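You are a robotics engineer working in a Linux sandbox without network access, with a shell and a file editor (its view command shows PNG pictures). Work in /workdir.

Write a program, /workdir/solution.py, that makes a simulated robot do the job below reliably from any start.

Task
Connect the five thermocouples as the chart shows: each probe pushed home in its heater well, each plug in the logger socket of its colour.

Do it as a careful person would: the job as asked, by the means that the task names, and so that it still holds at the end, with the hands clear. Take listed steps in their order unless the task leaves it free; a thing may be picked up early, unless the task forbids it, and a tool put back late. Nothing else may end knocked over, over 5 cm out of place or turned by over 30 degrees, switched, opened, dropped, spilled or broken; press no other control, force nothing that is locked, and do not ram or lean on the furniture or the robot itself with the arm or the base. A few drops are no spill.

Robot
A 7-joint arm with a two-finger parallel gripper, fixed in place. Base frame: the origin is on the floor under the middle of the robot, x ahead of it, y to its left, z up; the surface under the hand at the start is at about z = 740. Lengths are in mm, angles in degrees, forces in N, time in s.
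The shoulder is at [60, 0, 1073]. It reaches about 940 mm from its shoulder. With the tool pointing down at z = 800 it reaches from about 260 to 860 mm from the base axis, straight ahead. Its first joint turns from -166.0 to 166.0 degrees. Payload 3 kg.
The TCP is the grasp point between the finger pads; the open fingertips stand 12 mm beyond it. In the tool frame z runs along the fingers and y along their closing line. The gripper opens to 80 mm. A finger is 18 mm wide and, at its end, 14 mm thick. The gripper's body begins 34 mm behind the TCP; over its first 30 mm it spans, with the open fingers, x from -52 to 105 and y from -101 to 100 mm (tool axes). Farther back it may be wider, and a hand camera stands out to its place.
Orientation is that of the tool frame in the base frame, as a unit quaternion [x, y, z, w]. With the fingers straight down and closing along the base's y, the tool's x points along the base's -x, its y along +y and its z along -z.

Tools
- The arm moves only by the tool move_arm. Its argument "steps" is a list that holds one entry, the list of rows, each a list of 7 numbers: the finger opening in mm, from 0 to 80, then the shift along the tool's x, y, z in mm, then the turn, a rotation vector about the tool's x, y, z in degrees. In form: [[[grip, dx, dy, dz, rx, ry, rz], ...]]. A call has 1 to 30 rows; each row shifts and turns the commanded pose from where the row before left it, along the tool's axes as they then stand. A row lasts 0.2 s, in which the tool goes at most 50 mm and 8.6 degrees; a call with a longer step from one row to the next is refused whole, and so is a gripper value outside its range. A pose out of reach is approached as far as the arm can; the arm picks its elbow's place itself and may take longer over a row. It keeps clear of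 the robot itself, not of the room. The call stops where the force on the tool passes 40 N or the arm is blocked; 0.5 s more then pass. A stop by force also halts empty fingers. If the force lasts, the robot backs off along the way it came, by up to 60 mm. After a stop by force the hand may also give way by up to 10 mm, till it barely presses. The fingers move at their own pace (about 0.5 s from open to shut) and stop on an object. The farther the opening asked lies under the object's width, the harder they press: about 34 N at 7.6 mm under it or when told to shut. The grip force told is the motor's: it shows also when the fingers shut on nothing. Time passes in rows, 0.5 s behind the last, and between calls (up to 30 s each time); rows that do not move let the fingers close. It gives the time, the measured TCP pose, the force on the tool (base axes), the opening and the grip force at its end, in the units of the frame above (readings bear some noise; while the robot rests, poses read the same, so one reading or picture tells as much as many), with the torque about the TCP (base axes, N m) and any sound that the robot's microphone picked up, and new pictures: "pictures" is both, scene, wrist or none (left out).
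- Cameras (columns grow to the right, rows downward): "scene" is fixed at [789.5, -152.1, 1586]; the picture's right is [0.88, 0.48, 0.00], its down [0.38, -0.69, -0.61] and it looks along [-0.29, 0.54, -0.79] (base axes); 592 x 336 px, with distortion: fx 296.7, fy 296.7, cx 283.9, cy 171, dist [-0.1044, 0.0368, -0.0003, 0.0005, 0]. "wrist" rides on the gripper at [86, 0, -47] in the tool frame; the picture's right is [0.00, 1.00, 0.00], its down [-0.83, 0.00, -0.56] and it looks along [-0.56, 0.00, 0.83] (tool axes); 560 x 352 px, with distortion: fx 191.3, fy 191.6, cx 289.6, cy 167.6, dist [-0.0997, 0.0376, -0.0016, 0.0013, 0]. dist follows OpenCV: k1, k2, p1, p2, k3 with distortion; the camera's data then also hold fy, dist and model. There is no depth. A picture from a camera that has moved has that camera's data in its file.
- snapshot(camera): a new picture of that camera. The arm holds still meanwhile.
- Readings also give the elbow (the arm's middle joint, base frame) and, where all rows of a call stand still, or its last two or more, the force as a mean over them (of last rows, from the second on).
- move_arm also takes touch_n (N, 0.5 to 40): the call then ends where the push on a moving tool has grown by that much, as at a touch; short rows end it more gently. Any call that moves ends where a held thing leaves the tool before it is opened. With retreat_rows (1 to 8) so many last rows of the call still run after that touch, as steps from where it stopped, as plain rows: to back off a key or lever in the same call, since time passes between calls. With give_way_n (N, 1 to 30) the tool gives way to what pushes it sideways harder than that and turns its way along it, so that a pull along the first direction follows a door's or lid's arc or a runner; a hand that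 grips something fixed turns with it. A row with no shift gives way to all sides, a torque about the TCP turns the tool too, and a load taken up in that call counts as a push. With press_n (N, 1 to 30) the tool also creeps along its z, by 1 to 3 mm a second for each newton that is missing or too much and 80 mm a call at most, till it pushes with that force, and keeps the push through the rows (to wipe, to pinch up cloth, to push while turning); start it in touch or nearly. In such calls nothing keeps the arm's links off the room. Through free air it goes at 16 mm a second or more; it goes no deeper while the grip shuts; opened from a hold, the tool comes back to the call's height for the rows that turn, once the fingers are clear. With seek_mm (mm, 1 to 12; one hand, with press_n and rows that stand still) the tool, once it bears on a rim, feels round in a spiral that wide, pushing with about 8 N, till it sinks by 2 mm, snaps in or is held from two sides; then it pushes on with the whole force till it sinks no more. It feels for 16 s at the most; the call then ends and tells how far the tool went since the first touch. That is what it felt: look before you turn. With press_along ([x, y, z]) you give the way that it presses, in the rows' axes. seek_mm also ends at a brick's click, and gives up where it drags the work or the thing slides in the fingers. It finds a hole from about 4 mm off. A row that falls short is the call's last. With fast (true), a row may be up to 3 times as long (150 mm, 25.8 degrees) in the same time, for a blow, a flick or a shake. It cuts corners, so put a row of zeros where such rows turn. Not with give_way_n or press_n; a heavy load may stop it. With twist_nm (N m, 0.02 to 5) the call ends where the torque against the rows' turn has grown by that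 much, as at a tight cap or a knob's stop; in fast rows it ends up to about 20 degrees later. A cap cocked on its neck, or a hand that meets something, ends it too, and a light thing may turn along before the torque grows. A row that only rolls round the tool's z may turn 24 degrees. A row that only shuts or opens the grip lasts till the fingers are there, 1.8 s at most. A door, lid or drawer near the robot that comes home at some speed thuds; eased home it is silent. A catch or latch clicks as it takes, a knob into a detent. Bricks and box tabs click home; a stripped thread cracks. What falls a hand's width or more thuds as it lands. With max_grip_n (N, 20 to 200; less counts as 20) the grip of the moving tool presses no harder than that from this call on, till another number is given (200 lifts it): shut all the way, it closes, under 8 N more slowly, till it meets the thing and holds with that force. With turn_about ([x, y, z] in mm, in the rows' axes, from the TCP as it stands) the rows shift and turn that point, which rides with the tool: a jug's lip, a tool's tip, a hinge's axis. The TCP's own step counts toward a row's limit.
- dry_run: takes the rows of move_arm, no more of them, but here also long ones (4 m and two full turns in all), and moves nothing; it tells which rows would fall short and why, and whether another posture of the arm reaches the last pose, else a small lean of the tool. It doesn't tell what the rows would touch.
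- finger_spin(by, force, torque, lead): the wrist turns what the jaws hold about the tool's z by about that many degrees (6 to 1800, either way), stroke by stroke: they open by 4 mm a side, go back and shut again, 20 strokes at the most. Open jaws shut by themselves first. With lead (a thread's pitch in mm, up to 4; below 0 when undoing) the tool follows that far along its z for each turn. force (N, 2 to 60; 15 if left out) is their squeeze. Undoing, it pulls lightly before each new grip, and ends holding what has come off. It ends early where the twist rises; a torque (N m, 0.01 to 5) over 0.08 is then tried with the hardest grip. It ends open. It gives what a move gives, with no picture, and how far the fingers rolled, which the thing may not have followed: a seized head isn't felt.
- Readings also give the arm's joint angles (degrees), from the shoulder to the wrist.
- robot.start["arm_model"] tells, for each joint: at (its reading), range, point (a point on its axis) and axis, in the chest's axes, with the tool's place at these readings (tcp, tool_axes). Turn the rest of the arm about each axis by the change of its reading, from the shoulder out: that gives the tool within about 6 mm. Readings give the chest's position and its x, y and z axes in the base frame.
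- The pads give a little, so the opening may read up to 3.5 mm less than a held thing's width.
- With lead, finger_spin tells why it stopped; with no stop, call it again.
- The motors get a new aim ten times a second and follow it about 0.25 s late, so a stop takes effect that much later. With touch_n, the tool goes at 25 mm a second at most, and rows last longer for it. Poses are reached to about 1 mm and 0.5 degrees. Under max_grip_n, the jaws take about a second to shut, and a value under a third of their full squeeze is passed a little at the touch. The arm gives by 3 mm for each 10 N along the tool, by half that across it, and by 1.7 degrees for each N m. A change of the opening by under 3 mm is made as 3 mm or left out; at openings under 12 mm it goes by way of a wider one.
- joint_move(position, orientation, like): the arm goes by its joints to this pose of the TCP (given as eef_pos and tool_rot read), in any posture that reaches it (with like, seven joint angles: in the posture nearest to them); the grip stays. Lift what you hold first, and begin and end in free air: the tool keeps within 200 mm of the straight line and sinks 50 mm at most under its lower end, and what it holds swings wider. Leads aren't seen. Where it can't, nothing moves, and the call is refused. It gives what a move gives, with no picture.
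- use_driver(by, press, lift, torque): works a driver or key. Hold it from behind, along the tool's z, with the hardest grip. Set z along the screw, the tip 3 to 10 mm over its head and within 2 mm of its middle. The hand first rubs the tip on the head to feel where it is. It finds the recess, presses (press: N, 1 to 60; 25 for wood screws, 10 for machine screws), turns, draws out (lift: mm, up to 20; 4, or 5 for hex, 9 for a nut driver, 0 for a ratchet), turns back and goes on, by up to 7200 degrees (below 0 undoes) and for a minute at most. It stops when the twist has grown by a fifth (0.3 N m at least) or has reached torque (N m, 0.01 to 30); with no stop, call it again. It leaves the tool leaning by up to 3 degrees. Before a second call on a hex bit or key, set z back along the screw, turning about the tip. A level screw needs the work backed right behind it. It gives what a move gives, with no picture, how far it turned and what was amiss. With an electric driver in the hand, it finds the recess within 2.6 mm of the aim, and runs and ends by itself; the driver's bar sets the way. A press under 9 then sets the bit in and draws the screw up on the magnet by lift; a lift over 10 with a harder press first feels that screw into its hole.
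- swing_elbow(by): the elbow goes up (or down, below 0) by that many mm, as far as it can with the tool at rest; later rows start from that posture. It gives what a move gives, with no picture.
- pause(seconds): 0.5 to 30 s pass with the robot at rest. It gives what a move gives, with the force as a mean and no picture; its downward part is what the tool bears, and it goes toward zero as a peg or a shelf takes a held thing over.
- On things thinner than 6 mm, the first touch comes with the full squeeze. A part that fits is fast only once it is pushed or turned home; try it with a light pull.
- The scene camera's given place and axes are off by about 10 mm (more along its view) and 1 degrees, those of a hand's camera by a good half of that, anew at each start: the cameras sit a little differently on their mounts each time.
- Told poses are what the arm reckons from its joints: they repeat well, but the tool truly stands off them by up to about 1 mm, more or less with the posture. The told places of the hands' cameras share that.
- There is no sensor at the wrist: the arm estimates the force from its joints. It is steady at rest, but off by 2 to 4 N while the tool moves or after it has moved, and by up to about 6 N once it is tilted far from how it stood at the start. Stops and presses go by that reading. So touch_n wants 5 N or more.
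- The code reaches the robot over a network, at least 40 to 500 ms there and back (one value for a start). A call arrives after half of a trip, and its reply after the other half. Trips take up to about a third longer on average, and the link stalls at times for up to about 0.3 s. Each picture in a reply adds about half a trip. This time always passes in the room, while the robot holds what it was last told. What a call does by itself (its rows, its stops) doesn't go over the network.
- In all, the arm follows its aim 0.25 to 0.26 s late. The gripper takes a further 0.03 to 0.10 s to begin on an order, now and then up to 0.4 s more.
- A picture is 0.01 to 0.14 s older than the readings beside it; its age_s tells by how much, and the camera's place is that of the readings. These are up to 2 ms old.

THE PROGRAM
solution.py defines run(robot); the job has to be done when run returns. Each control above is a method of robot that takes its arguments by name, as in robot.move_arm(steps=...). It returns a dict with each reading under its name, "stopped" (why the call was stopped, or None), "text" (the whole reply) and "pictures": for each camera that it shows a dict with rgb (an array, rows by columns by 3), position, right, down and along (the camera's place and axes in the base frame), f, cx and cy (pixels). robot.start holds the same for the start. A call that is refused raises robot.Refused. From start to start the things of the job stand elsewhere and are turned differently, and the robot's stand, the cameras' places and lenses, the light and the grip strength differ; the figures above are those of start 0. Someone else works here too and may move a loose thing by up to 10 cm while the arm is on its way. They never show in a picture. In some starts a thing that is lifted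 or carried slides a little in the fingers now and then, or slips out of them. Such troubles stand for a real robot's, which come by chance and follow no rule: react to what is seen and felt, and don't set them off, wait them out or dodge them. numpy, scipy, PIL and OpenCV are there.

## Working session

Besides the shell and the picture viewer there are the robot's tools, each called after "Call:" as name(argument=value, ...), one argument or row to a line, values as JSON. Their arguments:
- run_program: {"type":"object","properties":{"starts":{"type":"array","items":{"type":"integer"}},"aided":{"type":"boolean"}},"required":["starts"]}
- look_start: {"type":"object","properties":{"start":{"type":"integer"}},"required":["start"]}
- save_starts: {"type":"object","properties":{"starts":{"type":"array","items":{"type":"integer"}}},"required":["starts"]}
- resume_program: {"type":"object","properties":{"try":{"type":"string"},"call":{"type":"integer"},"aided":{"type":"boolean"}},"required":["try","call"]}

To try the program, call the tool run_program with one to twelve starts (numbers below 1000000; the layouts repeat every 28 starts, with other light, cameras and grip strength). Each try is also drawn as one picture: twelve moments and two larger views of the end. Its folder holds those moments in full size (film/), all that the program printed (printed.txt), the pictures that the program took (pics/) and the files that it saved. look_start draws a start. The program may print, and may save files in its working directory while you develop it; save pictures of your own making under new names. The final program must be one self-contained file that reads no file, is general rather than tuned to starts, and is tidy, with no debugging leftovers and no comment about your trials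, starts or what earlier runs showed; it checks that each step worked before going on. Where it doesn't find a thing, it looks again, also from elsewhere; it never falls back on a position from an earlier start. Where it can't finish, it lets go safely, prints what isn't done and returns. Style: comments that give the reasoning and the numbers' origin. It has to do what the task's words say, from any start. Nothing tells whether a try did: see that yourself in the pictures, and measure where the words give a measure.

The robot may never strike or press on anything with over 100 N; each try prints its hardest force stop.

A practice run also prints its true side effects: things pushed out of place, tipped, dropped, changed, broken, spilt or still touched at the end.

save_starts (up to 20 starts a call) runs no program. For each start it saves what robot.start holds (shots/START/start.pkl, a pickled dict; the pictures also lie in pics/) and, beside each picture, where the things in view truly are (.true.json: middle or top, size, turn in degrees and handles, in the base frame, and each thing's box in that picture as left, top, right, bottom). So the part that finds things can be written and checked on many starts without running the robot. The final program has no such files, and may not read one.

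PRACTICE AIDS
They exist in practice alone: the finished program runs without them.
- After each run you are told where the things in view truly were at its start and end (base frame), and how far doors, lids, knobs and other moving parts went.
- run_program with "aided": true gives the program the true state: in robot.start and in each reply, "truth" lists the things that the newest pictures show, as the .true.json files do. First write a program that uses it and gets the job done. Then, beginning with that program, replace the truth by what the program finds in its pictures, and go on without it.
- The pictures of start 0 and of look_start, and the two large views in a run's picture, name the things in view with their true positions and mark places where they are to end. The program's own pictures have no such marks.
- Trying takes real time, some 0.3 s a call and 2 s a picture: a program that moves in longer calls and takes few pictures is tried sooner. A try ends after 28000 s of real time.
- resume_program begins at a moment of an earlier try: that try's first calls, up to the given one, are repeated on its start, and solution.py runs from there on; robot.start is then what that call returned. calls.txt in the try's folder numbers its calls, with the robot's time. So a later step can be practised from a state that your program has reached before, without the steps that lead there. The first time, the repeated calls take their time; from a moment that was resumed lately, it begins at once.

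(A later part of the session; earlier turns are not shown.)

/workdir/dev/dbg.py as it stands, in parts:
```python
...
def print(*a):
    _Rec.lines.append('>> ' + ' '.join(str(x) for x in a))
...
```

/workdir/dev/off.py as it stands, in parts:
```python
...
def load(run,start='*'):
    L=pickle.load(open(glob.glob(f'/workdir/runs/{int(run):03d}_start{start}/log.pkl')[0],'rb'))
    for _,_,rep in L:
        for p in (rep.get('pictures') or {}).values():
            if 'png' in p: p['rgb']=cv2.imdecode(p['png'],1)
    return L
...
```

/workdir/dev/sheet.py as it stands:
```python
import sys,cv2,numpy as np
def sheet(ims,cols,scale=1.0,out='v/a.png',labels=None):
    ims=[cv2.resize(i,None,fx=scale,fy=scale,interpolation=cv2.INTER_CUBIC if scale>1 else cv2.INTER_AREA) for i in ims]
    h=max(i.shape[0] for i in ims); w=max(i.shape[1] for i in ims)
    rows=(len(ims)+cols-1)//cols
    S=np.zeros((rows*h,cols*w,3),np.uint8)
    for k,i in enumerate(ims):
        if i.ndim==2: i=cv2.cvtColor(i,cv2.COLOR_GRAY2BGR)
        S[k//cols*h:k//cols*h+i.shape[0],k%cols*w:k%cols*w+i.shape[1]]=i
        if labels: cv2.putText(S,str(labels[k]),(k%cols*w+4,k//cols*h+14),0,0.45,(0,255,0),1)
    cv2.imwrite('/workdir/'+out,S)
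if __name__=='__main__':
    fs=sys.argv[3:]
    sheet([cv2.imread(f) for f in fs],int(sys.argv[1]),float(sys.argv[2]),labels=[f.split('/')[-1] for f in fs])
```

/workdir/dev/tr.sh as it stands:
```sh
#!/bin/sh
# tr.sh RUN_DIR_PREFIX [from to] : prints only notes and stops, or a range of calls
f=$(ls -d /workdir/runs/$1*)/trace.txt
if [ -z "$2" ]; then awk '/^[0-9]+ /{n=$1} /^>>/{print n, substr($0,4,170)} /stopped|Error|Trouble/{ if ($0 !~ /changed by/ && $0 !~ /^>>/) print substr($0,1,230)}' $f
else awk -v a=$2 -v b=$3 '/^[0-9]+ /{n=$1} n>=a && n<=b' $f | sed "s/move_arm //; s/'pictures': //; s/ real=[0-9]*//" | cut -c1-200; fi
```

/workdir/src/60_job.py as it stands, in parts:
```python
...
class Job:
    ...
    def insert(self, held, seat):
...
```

View /workdir/start0/pics/000_scene.png

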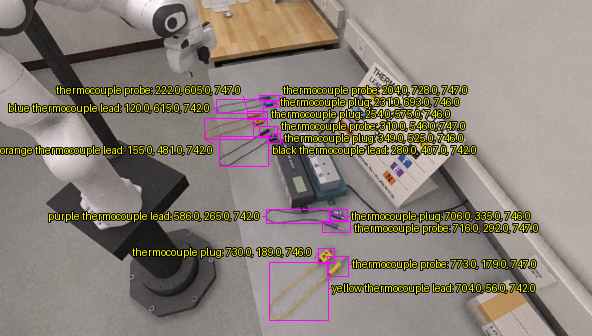

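```bash
cd /workdir && dev/tr.sh 011 && dev/tr.sh 011 1 120 | cut -c1-190 | head -130
```

```text
21 purple plug [  54. -179.    6.] 12 0.87
22 tow [   6. -189.   12.] [-69. -40.   0.]
33 purple plug [ -24. -201.    6.] 28 0.9
35 hover 0.85 [-0.1  0.5 -0.1] -0.1
39 held 0.65 [ 0.4  0.1 -0.2] [ 0.   1.7 -0.1]
40 held 0.69 [ 0.6  0.3 -0.2] [-0.  -0.3 -0.4]
42 held 0.74 [-0.2  0.1  0.5] [-0.   0.1 -0.1]
43 entered 8.0 [-4.9 -0.8  1. ]
44 pushed -1.3 [-26.2  -0.6   7.5] snap
44 held 0.7 [0.1 0.2 0.4] [-0.  -0.2 -0.2]
49 purple probe [  56. -221.    6.] -1 0.93
50 shift [ -40. -200.    7.] 45.0
51 hover 0.79 [ 0.   0.9 -0.1] 1.3
63 purple probe [ -35. -198.    6.] -6 0.93
66 hover 0.88 [-0.1  0.3 -0.1] 0.2
70 held 0.81 [-0.7 -0.9  2.2] [0.  0.6 1.3]
72 held 0.38 [-0.4  0.1  1.1] [-0.   0.6 -1.2]
74 held 0.4 [-0.6  0.1  2.3] [-0.   1.4 -0.9]
75 entered 9.1 [-1.3 -1.3  1.9]
77 pushed -0.4 [-14.7  -2.2   1.5] snap
77 held 0.31 [-2.5  0.2  0.7] [-0.  -0.2 -2.3]
82 black plug [  0. 188.   5.] 16 0.85
83 tow [-48. 174.  12.] [-77.  21.   0.]
94 black plug [-76. 188.   5.] -2 0.79
96 hover 0.74 [0.5 0.6 0.1] -0.2
100 held 0.83 [ 0.8 -0.   0.9] [ 0.  -0.7 -0.3]
101 held 0.47 [0.3 0.1 0.6] [-0.   0.2 -0.8]
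103 held 0.3 [0.3 0.1 0.4] [ 0.   0.2 -0.7]
104 entered 8.1 [-4.4 -0.1 -2. ]
105 pushed -1.6 [-22.2  -0.3   3. ] snap
105 held 0.0 [0. 0. 0.] [0. 0. 0.]
110 black probe [-20. 231.   6.] 6 0.88
117 shift [-40. 220.   7.] 0.0
118 hover 0.71 [ 0.5  0.9 -0.1] 0.1
130 black probe [-40. 219.   5.] 10 0.85
137 shift [-40. 220.   7.] 0.0
138 hover 0.72 [ 0.7  0.9 -0. ] 0.1
150 black probe [-40. 220.   6.] 14 0.87
157 shift [-40. 220.   7.] -15.0
158 hover 0.74 [ 0.4  0.5 -0.1] -0.0
170 black probe [-40. 219.   5.] 8 0.87
177 shift [-40. 220.   7.] 0.0
178 hover 0.69 [ 0.4  0.8 -0. ] 0.1
    raise Trouble("it could not be made handy")
<run_path>.Trouble: it could not be made handy
1 dry every row is in reach
2 n=8 {'wrist'} t=8.4 p=[438.9, 344.3, 1022.8] F=[-0.4, 0.5, 0.0] w=80.0 q=[59, -2, -16, 129, -1, 53, 1]  
3 dry every row is in reach
4 n=6 {'wrist'} t=11.9 p=[439.0, 332.8, 873.4] F=[-0.7, 0.3, 0.5] w=80.0 q=[60, 12, -18, 136, 7, 31, -8]  
5 dry every row is in reach
6 n=7 {'wrist'} t=14.8 p=[460.0, 320.6, 872.1] F=[-1.5, 0.5, 1.0] w=80.0 q=[52, 13, -13, 134, 5, 32, -45]  
7 dry every row is in reach
8 n=12 {'wrist'} t=18.9 p=[421.1, 359.7, 873.5] F=[0.0, -0.8, 0.3] w=80.0 q=[67, 13, -21, 135, 9, 32, 28]  
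9 dry every row is in reach
10 n=7 {'wrist'} t=21.8 p=[557.5, 458.7, 928.5] F=[-0.6, -0.1, 0.4] w=80.0 q=[54, 31, -13, 96, 9, 53, -8]  
11 dry every row is in reach
12 n=7 {'wrist'} t=24.9 p=[608.7, 509.2, 1005.5] F=[-1.5, 0.9, 1.0] w=80.0 q=[53, 27, -11, 102, 16, 18, -13]  
13 n=12 {'wrist'} t=29.1 p=[242.5, 539.9, 1002.7] F=[-0.5, 0.8, -1.0] w=80.0 q=[78, 8, -7, 118, 1, 53, 25]  
14 n=7 {'wrist'} t=31.8 p=[263.9, 661.2, 942.4] F=[-0.4, 0.5, 0.5] w=80.0 q=[80, 32, -8, 91, 5, 56, 24]  
15 n=6 {'wrist'} t=34.2 p=[334.0, 560.6, 942.5] F=[-0.6, 0.5, -1.9] w=80.0 q=[75, 21, -12, 109, 6, 49, 15]  
16 n=16 {'wrist'} t=43.7 p=[637.2, 142.9, 1003.3] F=[0.9, -0.8, 0.8] w=80.0 q=[46, 14, -34, 113, 9, 55, -37]  
17 n=7 {'wrist'} t=46.4 p=[758.2, 166.4, 942.9] F=[-0.3, -0.2, 0.0] w=80.0 q=[34, 41, -28, 82, 21, 62, -43]  
18 n=6 {'wrist'} t=48.8 p=[659.8, 235.8, 943.0] F=[0.7, -0.3, 0.8] w=80.0 q=[47, 27, -28, 104, 16, 52, -34]  
19 n=7 {'wrist'} t=58.2 p=[562.5, 211.9, 1002.4] F=[0.6, 0.2, 0.6] w=80.0 q=[53, 4, -30, 124, 2, 51, -24]  
20 n=7 {'wrist'} t=60.8 p=[682.8, 231.4, 943.0] F=[-0.9, -1.0, 0.0] w=80.0 q=[45, 31, -29, 98, 17, 54, -35]  
21 n=5 {'wrist'} t=63.1 p=[583.1, 303.3, 943.3] F=[-1.4, -0.8, -0.3] w=80.0 q=[58, 20, -29, 113, 13, 48, -23]  
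>> purple plug [  54. -179.    6.] 12 0.87
22 dry every row is in reach
>> tow [   6. -189.   12.] [-69. -40.   0.]
23 n=12 {'wrist'} t=72.2 p=[608.5, 242.8, 806.5] F=[-1.6, -0.5, 1.4] w=23.1 q=[44, 34, -19, 115, 20, 33, -70]  
24 n=3 {} t=73.9 p=[609.3, 243.8, 768.0] F=[0.0, 0.6, 1.7] w=23.1 q=[41, 39, -17, 113, 21, 30, -72]  
25 n=9 {'touch_n': 9} t=76.9 p=[609.8, 243.0, 752.5] F=[-1.6, 0.7, 1.6] w=23.1 q=[42, 41, -17, 112, 23, 29, -73]  stopped in row 9: the force on the tool changed by as much as was aske
26 n=1 {} t=78.0 p=[609.7, 243.9, 752.6] F=[0.8, 0.6, 1.6] w=23.1 q=[42, 41, -17, 112, 23, 29, -73]  
27 n=1 {} t=79.3 p=[609.2, 243.5, 752.6] F=[0.6, -0.5, 1.2] w=1.7 q=[42, 41, -17, 112, 23, 29, -73]  
28 n=18 {'touch_n': 12} t=83.8 p=[589.7, 166.0, 759.0] F=[-1.1, -0.6, 0.8] w=1.7 q=[36, 35, -16, 122, 23, 24, -80]  
29 n=1 {} t=85.2 p=[589.7, 166.0, 758.9] F=[-1.1, -0.6, 1.3] w=23.7 q=[36, 35, -16, 122, 23, 24, -80]  
30 n=7 {'both'} t=87.5 p=[589.3, 166.1, 814.3] F=[0.4, -0.5, 0.6] w=23.7 q=[40, 28, -21, 125, 20, 30, -78]  
31 n=12 {'wrist'} t=91.2 p=[563.2, 210.8, 1002.7] F=[-0.2, -0.8, 0.7] w=79.6 q=[48, 4, -26, 124, 2, 51, -23]  
32 n=7 {'wrist'} t=93.8 p=[682.2, 231.8, 941.7] F=[0.3, -1.2, -0.7] w=79.6 q=[43, 30, -26, 98, 15, 54, -34]  
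33 n=6 {'wrist'} t=96.3 p=[584.5, 303.8, 943.5] F=[-0.8, -0.7, 0.7] w=79.6 q=[55, 20, -26, 113, 12, 48, -22]  
>> purple plug [ -24. -201.    6.] 28 0.9
34 dry every row is in reach
35 n=10 {'wrist'} t=104.0 p=[596.9, 213.6, 808.2] F=[-1.1, -0.2, 0.2] w=39.7 q=[41, 31, -19, 120, 19, 30, -64]  
>> hover 0.85 [-0.1  0.5 -0.1] -0.1
36 n=3 {} t=105.8 p=[596.6, 215.1, 769.8] F=[1.0, 0.1, 1.3] w=39.7 q=[39, 36, -16, 118, 21, 27, -65]  
37 n=7 {'touch_n': 9} t=108.1 p=[597.0, 213.9, 753.5] F=[-0.3, -1.5, 0.9] w=39.7 q=[38, 38, -15, 117, 21, 26, -66]  
38 n=1 {} t=109.5 p=[596.9, 213.8, 753.6] F=[-0.2, -1.4, 0.8] w=24.1 q=[38, 38, -15, 117, 21, 26, -66]  
39 n=7 {'both'} t=111.8 p=[596.5, 213.7, 808.8] F=[-1.3, -1.2, 0.2] w=24.1 q=[42, 31, -19, 120, 19, 31, -64]  
>> held 0.65 [ 0.4  0.1 -0.2] [ 0.   1.7 -0.1]
40 n=15 {'both'} t=116.2 p=[467.1, 301.8, 783.4] F=[-0.8, 1.0, 0.3] w=24.1 q=[60, 27, -21, 133, 25, 23, -26]  
>> held 0.69 [ 0.6  0.3 -0.2] [-0.  -0.3 -0.4]
41 n=1 {} t=117.9 p=[470.7, 306.5, 782.9] F=[-1.0, -0.5, 0.0] w=24.1 q=[61, 28, -21, 132, 25, 23, -26]  
42 n=5 {'both'} t=119.8 p=[478.8, 314.1, 784.1] F=[-1.0, 0.7, 1.1] w=24.1 q=[61, 29, -21, 129, 24, 25, -25]  
>> held 0.74 [-0.2  0.1  0.5] [-0.   0.1 -0.1]
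43 n=11 {'touch_n': 9} t=123.4 p=[487.1, 322.1, 783.4] F=[-2.9, -4.1, 1.0] w=24.1 q=[60, 30, -20, 127, 24, 26, -25]  
>> entered 8.0 [-4.9 -0.8  1. ]
44 n=13 {'both', 'touch_n': 26} t=126.9 p=[493.2, 327.8, 783.5] F=[-18.1, -18.9, 7.5] w=24.1 q=[60, 31, -20, 125, 24, 27, -24] snap 
>> pushed -1.3 [-26.2  -0.6   7.5] snap
>> held 0.7 [0.1 0.2 0.4] [-0.  -0.2 -0.2]
45 n=1 {} t=129.1 p=[493.2, 327.8, 783.6] F=[-1.5, -1.8, 0.1] w=34.0 q=[60, 31, -20, 125, 24, 27, -24]  
46 n=7 {'both'} t=131.4 p=[499.1, 333.8, 838.4] F=[-1.3, -0.1, 0.8] w=34.0 q=[62, 25, -24, 125, 18, 33, -20]  
47 n=11 {'wrist'} t=135.0 p=[596.5, 181.2, 1002.6] F=[-1.0, 0.2, -0.1] w=79.8 q=[56, 9, -39, 120, 7, 52, -31]  
48 n=7 {'wrist'} t=137.6 p=[716.7, 202.9, 943.3] F=[-1.6, 0.4, 0.2] w=79.8 q=[44, 36, -33, 92, 22, 58, -40]  
49 n=6 {'wrist'} t=140.0 p=[617.7, 274.1, 942.7] F=[-1.7, -1.0, 0.5] w=79.8 q=[58, 25, -35, 109, 18, 51, -30]  
>> purple probe [  56. -221.    6.] -1 0.93
50 dry every row is in reach
>> shift [ -40. -200.    7.] 45.0
51 n=11 {'wrist'} t=149.4 p=[666.6, 253.9, 814.1] F=[-1.0, 0.6, 1.1] w=38.0 q=[28, 37, -7, 108, 54, 28, -97]  
>> hover 0.79 [ 0.   0.9 -0.1] 1.3
52 n=3 {} t=151.2 p=[667.0, 254.4, 774.3] F=[0.5, 0.5, 0.6] w=38.0 q=[26, 42, -4, 105, 55, 27, -101]  
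53 n=7 {'touch_n': 9} t=153.6 p=[667.1, 256.6, 758.6] F=[-1.2, -0.2, 0.9] w=38.0 q=[25, 44, -3, 104, 57, 26, -103]  
54 n=1 {} t=154.8 p=[667.2, 256.3, 758.5] F=[-0.6, -0.6, 0.3] w=12.6 q=[25, 44, -3, 104, 57, 26, -103]  
55 n=3 {} t=156.4 p=[667.1, 256.2, 788.9] F=[-0.4, 0.9, 0.0] w=12.4 q=[27, 40, -6, 106, 56, 28, -101]  
56 n=6 {} t=158.6 p=[584.2, 201.3, 788.8] F=[-0.3, -0.2, -0.2] w=12.4 q=[21, 30, -2, 123, 57, 29, -121]  
57 n=1 {} t=159.7 p=[585.7, 200.5, 775.8] F=[-0.9, -0.4, -0.8] w=12.4 q=[21, 32, -1, 122, 59, 28, -123]  
58 n=7 {'touch_n': 9} t=162.0 p=[584.0, 201.6, 760.1] F=[-0.6, -1.3, 0.4] w=12.4 q=[20, 34, 0, 121, 60, 27, -124]  
59 n=1 {} t=163.3 p=[584.0, 201.5, 760.1] F=[0.2, -1.0, -0.6] w=37.4 q=[20, 34, 0, 121, 59, 27, -124]  
60 n=7 {'both'} t=165.6 p=[583.3, 178.4, 810.3] F=[-0.7, -0.5, 0.0] w=37.4 q=[20, 26, -3, 125, 54, 31, -120]  
61 n=14 {'wrist'} t=169.7 p=[594.4, 183.4, 1003.1] F=[-1.7, -0.2, 0.0] w=80.0 q=[37, 7, -18, 119, 3, 53, -28]  
62 n=7 {'wrist'} t=172.3 p=[714.5, 203.6, 942.6] F=[-0.2, 0.6, 0.2] w=80.0 q=[33, 32, -19, 93, 12, 56, -35]  
63 n=6 {'wrist'} t=174.7 p=[615.0, 275.8, 943.7] F=[-1.0, -0.2, -0.7] w=80.0 q=[43, 21, -18, 110, 8, 49, -24]  
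>> purple probe [ -35. -198.    6.] -6 0.93
64 dry every row is in reach
65 n=20 {} t=185.8 p=[588.7, 218.7, 943.6] F=[-0.7, 0.0, 0.6] w=30.2 q=[23, 13, -1, 121, 1, 45, -160]  
66 n=13 {'wrist'} t=191.5 p=[582.7, 207.4, 810.3] F=[-0.2, 1.1, -0.6] w=30.2 q=[-57, 70, 64, 129, -144, 31, -101]  
>> hover 0.88 [-0.1  0.3 -0.1] 0.2
67 n=3 {} t=193.4 p=[583.2, 206.8, 771.6] F=[-0.7, 1.2, 0.2] w=30.2 q=[-54, 74, 60, 126, -149, 31, -100]  
68 n=7 {'touch_n': 9} t=195.7 p=[582.9, 207.0, 755.7] F=[-0.7, 0.3, -0.6] w=30.2 q=[-54, 76, 59, 125, -152, 32, -99]  
69 n=1 {} t=197.0 p=[583.0, 206.9, 755.7] F=[-0.5, 0.2, -0.7] w=12.6 q=[-54, 76, 59, 125, -152, 32, -99]  
70 n=7 {'both'} t=199.3 p=[582.6, 207.0, 811.0] F=[0.1, 0.5, -0.1] w=12.6 q=[-56, 69, 64, 129, -144, 31, -101]  
>> held 0.81 [-0.7 -0.9  2.2] [0.  0.6 1.3]
71 n=20 {} t=204.9 p=[524.1, 377.4, 911.5] F=[-0.7, -0.4, -1.0] w=12.6 q=[-19, 41, 64, 113, -46, 55, -48]  
72 n=19 {'both'} t=209.8 p=[496.4, 457.2, 911.4] F=[-1.3, 1.1, -0.2] w=12.6 q=[6, 29, 35, 116, -130, 8, 114]  
>> held 0.38 [-0.4  0.1  1.1] [-0.   0.6 -1.2]
73 n=5 {} t=212.2 p=[531.8, 491.4, 905.0] F=[-1.3, -0.3, -0.7] w=12.6 q=[6, 37, 36, 108, -118, 10, 98]  
74 n=5 {'both'} t=214.1 p=[531.5, 492.6, 895.3] F=[-1.1, 0.7, 0.0] w=12.6 q=[6, 39, 37, 107, -120, 11, 99]  
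>> held 0.4 [-0.6  0.1  2.3] [-0.   1.4 -0.9]
75 n=12 {'touch_n': 9} t=217.9 p=[531.2, 491.9, 882.1] F=[2.3, 0.4, 1.3] w=12.6 q=[6, 40, 37, 107, -122, 12, 100]  
>> entered 9.1 [-1.3 -1.3  1.9]
76 n=20 {'touch_n': 26} t=222.8 p=[531.1, 492.3, 862.6] F=[1.4, 1.3, 7.1] w=12.6 q=[4, 44, 39, 106, -126, 14, 101]  
77 n=10 {'both', 'touch_n': 26} t=225.7 p=[531.2, 492.2, 854.8] F=[2.6, -0.5, 14.7] w=12.6 q=[1, 47, 42, 106, -127, 17, 99] snap 
>> pushed -0.4 [-14.7  -2.2   1.5] snap
>> held 0.31 [-2.5  0.2  0.7] [-0.  -0.2 -2.3]
78 n=1 {} t=227.9 p=[531.1, 492.3, 854.7] F=[-0.5, -0.4, 0.1] w=22.7 q=[1, 47, 42, 106, -127, 17, 99]  
79 n=7 {'both'} t=230.3 p=[503.1, 464.0, 886.4] F=[-0.1, 1.8, -0.6] w=22.7 q=[-6, 40, 49, 116, -127, 18, 101]  
80 n=12 {'wrist'} t=234.1 p=[265.6, 432.5, 1004.9] F=[-0.4, 0.8, 0.9] w=79.6 q=[-39, 24, 106, 135, -28, 55, 40]  
81 n=7 {'wrist'} t=236.8 p=[286.2, 553.2, 943.1] F=[0.2, -0.2, 0.6] w=79.6 q=[11, 32, 61, 113, -35, 54, 45]  
82 n=6 {'wrist'} t=239.2 p=[356.6, 454.6, 943.2] F=[-0.9, -0.9, 0.6] w=79.6 q=[-10, 24, 69, 126, -31, 49, 33]  
>> black plug [  0. 188.   5.] 16 0.85
83 dry every row is in reach
>> tow [-48. 174.  12.] [-77.  21.   0.]
84 n=7 {'wrist'} t=245.5 p=[314.5, 463.5, 807.0] F=[-2.3, 0.2, 1.1] w=23.3 q=[10, 36, 47, 127, -48, 35, 56]  
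85 n=3 {} t=247.2 p=[314.8, 463.2, 768.1] F=[-0.5, 0.6, 0.9] w=23.3 q=[15, 41, 41, 125, -52, 33, 58]  
86 n=9 {'touch_n': 9} t=250.0 p=[315.1, 463.1, 752.6] F=[-0.8, -0.9, 0.5] w=23.3 q=[17, 42, 38, 124, -55, 31, 60]  stopped in row 9: the force on the tool changed by as much as was aske
87 n=1 {} t=251.1 p=[315.1, 463.2, 752.7] F=[-1.0, -0.8, 0.2] w=23.3 q=[17, 42, 38, 124, -55, 31, 60]  
88 n=1 {} t=252.4 p=[315.1, 463.2, 752.6] F=[-0.7, -0.5, -0.1] w=2.1 q=[17, 42, 38, 124, -55, 31, 60]  
89 n=18 {'touch_n': 12} t=257.0 p=[245.0, 422.6, 758.8] F=[0.7, -0.3, 1.3] w=2.1 q=[18, 35, 38, 137, -58, 24, 70]  
90 n=1 {} t=258.3 p=[245.1, 422.7, 758.7] F=[0.5, -0.1, 1.5] w=23.1 q=[18, 35, 38, 137, -58, 24, 70]  
91 n=7 {'both'} t=260.6 p=[244.6, 422.5, 813.6] F=[-0.7, 0.1, -0.2] w=23.1 q=[9, 27, 50, 141, -48, 28, 62]  
92 n=8 {'wrist'} t=263.6 p=[265.8, 433.4, 1003.1] F=[-0.1, -0.8, 1.0] w=79.6 q=[-39, 23, 106, 135, -27, 54, 40]  
93 n=7 {'wrist'} t=266.4 p=[285.0, 553.1, 942.9] F=[-1.1, 0.4, 0.5] w=79.6 q=[12, 32, 60, 114, -35, 54, 45]  
94 n=6 {'wrist'} t=268.8 p=[358.2, 454.1, 943.4] F=[-0.9, 0.2, 1.4] w=79.6 q=[-9, 24, 68, 125, -30, 49, 33]  
>> black plug [-76. 188.   5.] -2 0.79
95 dry every row is in reach
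96 n=7 {'wrist'} t=274.9 p=[283.1, 452.1, 808.0] F=[-2.3, -0.2, -0.2] w=39.7 q=[10, 33, 48, 132, -48, 33, 54]  
>> hover 0.74 [0.5 0.6 0.1] -0.2
97 n=3 {} t=276.8 p=[284.8, 452.9, 769.7] F=[0.3, -0.9, -0.7] w=39.7 q=[16, 38, 41, 130, -54, 30, 57]  
98 n=7 {'touch_n': 9} t=279.1 p=[284.6, 452.1, 754.0] F=[0.6, 0.2, 0.7] w=39.7 q=[18, 40, 39, 129, -56, 29, 59]  
99 n=1 {} t=280.4 p=[284.6, 452.1, 754.0] F=[-0.4, 0.0, 2.2] w=24.1 q=[18, 40, 39, 129, -55, 29, 59]  
100 n=7 {'both'} t=282.7 p=[284.5, 452.1, 808.3] F=[-0.9, -1.0, 0.2] w=24.1 q=[10, 33, 48, 132, -48, 33, 54]  
>> held 0.83 [ 0.8 -0.   0.9] [ 0.  -0.7 -0.3]
101 n=13 {'both'} t=286.8 p=[400.7, 369.1, 784.9] F=[-1.4, -1.1, 1.1] w=24.1 q=[-1, 35, 43, 131, -51, 30, 37]  
>> held 0.47 [0.3 0.1 0.6] [-0.   0.2 -0.8]
102 n=1 {} t=288.4 p=[405.2, 373.7, 784.7] F=[0.3, 0.6, 0.2] w=24.1 q=[-1, 36, 43, 130, -50, 31, 37]  
103 n=5 {'both'} t=290.3 p=[412.7, 380.1, 786.2] F=[-0.8, 0.1, -0.4] w=24.1 q=[0, 37, 43, 128, -50, 32, 36]  
```

View /workdir/runs/011_start6/film.png

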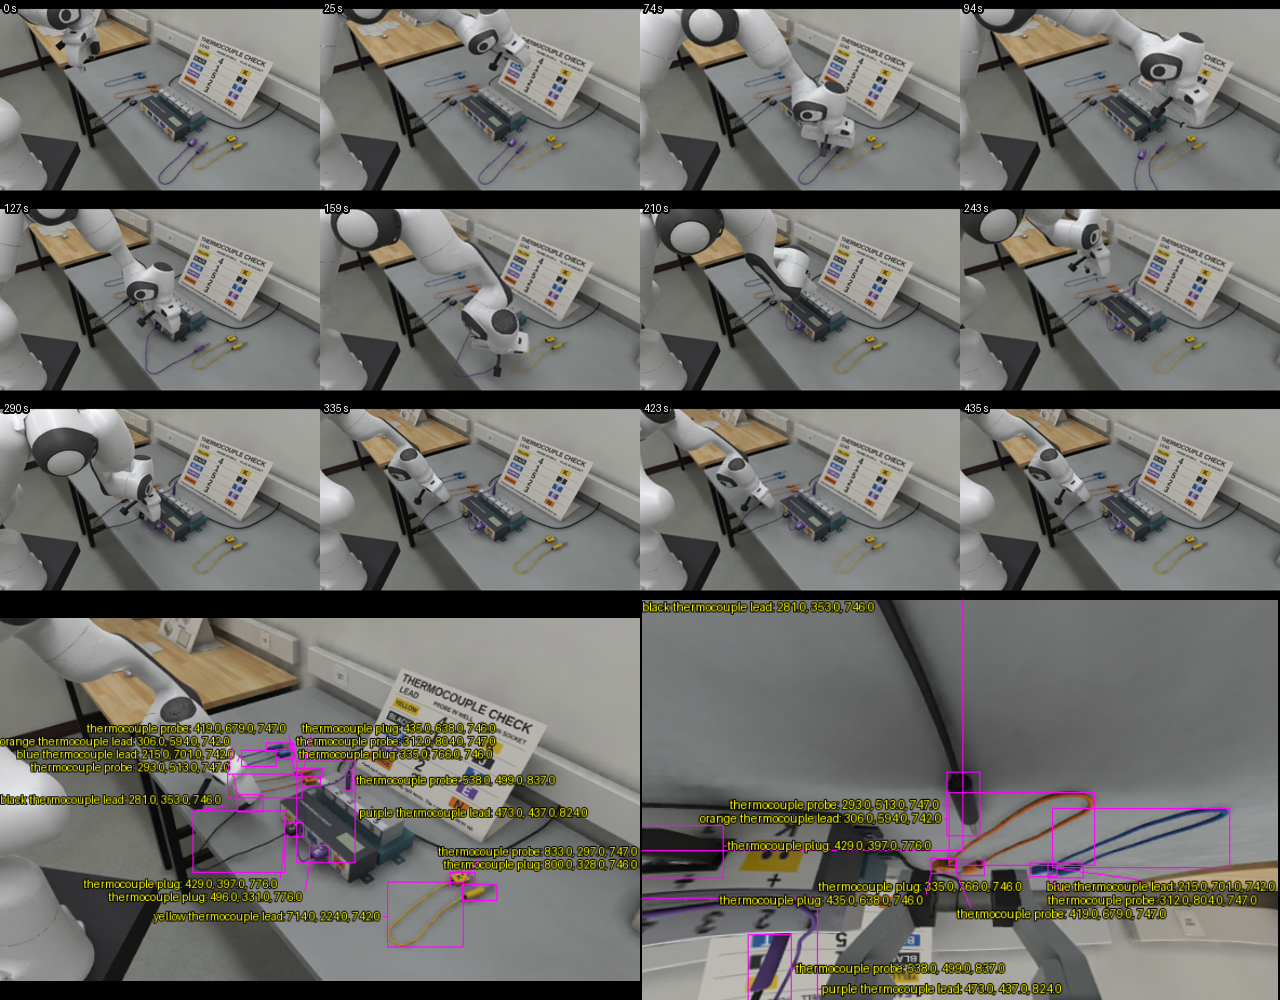

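```bash
cd /workdir && ls shots | tr '\n' ' ' && python3 - <<'E'
import json,glob
for st in range(28):
    f=glob.glob(f'/workdir/shots/{st}/pics/*scene*.true.json')
    if not f: continue
    T=json.load(open(f[0])); T=T if isinstance(T,list) else T['things']
    if st==0: print(T[1]); print([t['name'] for t in T][15:])
    print(st,len(T),[round(t.get('tilt',0)) for t in T if 'plug' in t['name']],end=' | ')
E
python3 - <<'E'
import sys; sys.path.insert(0,'/workdir/dev')
from off import *
L=load(11,6)
for i in (25,44,77): print({k:v for k,v in L[i][2].items() if k not in('pictures','truth','text')})
E
```

```text
0 1 10 11 12 13 14 15 16 17 18 19 2 20 21 22 23 24 25 26 27 3 4 5 6 7 8 9 {'name': 'thermocouple plug', 'centre': [730.0, 189.0, 746.0], 'size': [25.0, 13.0, 57.0], 'yaw': -20.0, 'tilt': 90, 'foot_top_z': [740.0, 753.0], 'box': [318, 248, 334, 263]}
[]
0 15 [90, 90, 90, 90, 90] | 1 15 [90, 90, 90, 90, 90] | 2 15 [90, 90, 90, 90, 90] | 3 15 [90, 90, 90, 90, 90] | 4 15 [90, 90, 90, 90, 90] | 5 15 [90, 90, 90, 90, 90] | 6 15 [90, 90, 90, 90, 90] | 7 15 [90, 90, 90, 90, 90] | 8 15 [90, 90, 90, 90, 90] | 9 15 [90, 90, 90, 90, 90] | 10 15 [90, 90, 90, 90, 90] | 11 15 [90, 90, 90, 90, 90] | 12 15 [90, 90, 90, 90, 90] | 13 15 [90, 90, 90, 90, 90] | 14 15 [90, 90, 90, 90, 90] | 15 15 [90, 89, 90, 90, 90] | 16 15 [90, 90, 90, 90, 90] | 17 15 [90, 90, 90, 90, 90] | 18 15 [90, 90, 90, 90, 90] | 19 15 [90, 90, 89, 90, 90] | 20 15 [90, 90, 90, 90, 90] | 21 15 [90, 90, 90, 90, 90] | 22 15 [90, 90, 89, 90, 90] | 23 15 [90, 90, 90, 90, 90] | 24 15 [90, 90, 90, 90, 90] | 25 15 [90, 90, 90, 90, 90] | 26 15 [90, 90, 90, 90, 90] | 27 15 [90, 90, 90, 90, 90] | {'stopped': "stopped in row 9: the force on the tool changed by as much as was asked; the commanded pose now lies on the row's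 line, as far along as the tool got", 'clock': 76.9, 'eef_pos': [609.8, 243.0, 752.5], 'tool_rot': [-0.651, 0.759, 0.001, -0.001], 'wrist_force': [-1.6, 0.7, 1.6], 'wrist_torque': [0.0, -0.04, 0.09], 'gripper_width': 23.1, 'grasp_force': 0.1, 'joint angles': [42.2, 41.6, -17.4, 112.4, 23.8, 29.5, -73.2], 'elbow': [275.8, 162.0, 1257.1], "joints allow a turn about the tool's z of": [210.0, -190.0], 'chest position': [-0.1, -0.0, 1073.1], 'chest axes': [[1.0, 0.0, 0.0], [0.0, 1.0, 0.0], [0.0, 0.0, 1.0]], 'stopped in row 9': "the force on the tool changed by as much as was asked; the commanded pose now lies on the row's line, as far along as the tool got"}
{'stopped': None, 'clock': 126.9, 'eef_pos': [493.2, 327.8, 783.5], 'tool_rot': [-0.382, 0.924, -0.002, -0.009], 'wrist_force': [-18.1, -18.9, 7.5], 'wrist_torque': [0.19, -0.23, 0.01], 'gripper_width': 24.1, 'grasp_force': 34.2, 'joint angles': [60.1, 31.7, -20.9, 125.5, 24.1, 27.7, -24.6], 'elbow': [201.1, 186.0, 1301.0], "joints allow a turn about the tool's z of": [170.0, -240.0], 'chest position': [-0.6, -0.5, 1073.1], 'chest axes': [[1.0, 0.0, 0.0005], [0.0, 1.0, 0.0005], [-0.0005, -0.0005, 1.0]], 'heard': 'snap'}
{'stopped': None, 'clock': 225.7, 'eef_pos': [531.2, 492.2, 854.8], 'tool_rot': [-0.353, 0.854, 0.144, 0.354], 'wrist_force': [2.6, -0.5, 14.7], 'wrist_torque': [-0.14, -0.1, 0.23], 'gripper_width': 12.6, 'grasp_force': 34.5, 'joint angles': [1.7, 47.2, 42.7, 106.6, -127.0, 17.2, 99.2], 'elbow': [331.0, 63.9, 1243.0], "joints allow a turn about the tool's z of": [60.0, -360.0], 'chest position': [-0.3, -0.2, 1073.1], 'chest axes': [[1.0, 0.0, 0.0002], [0.0, 1.0, 0.0002], [-0.0002, -0.0002, 1.0]], 'heard': 'snap'}
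```

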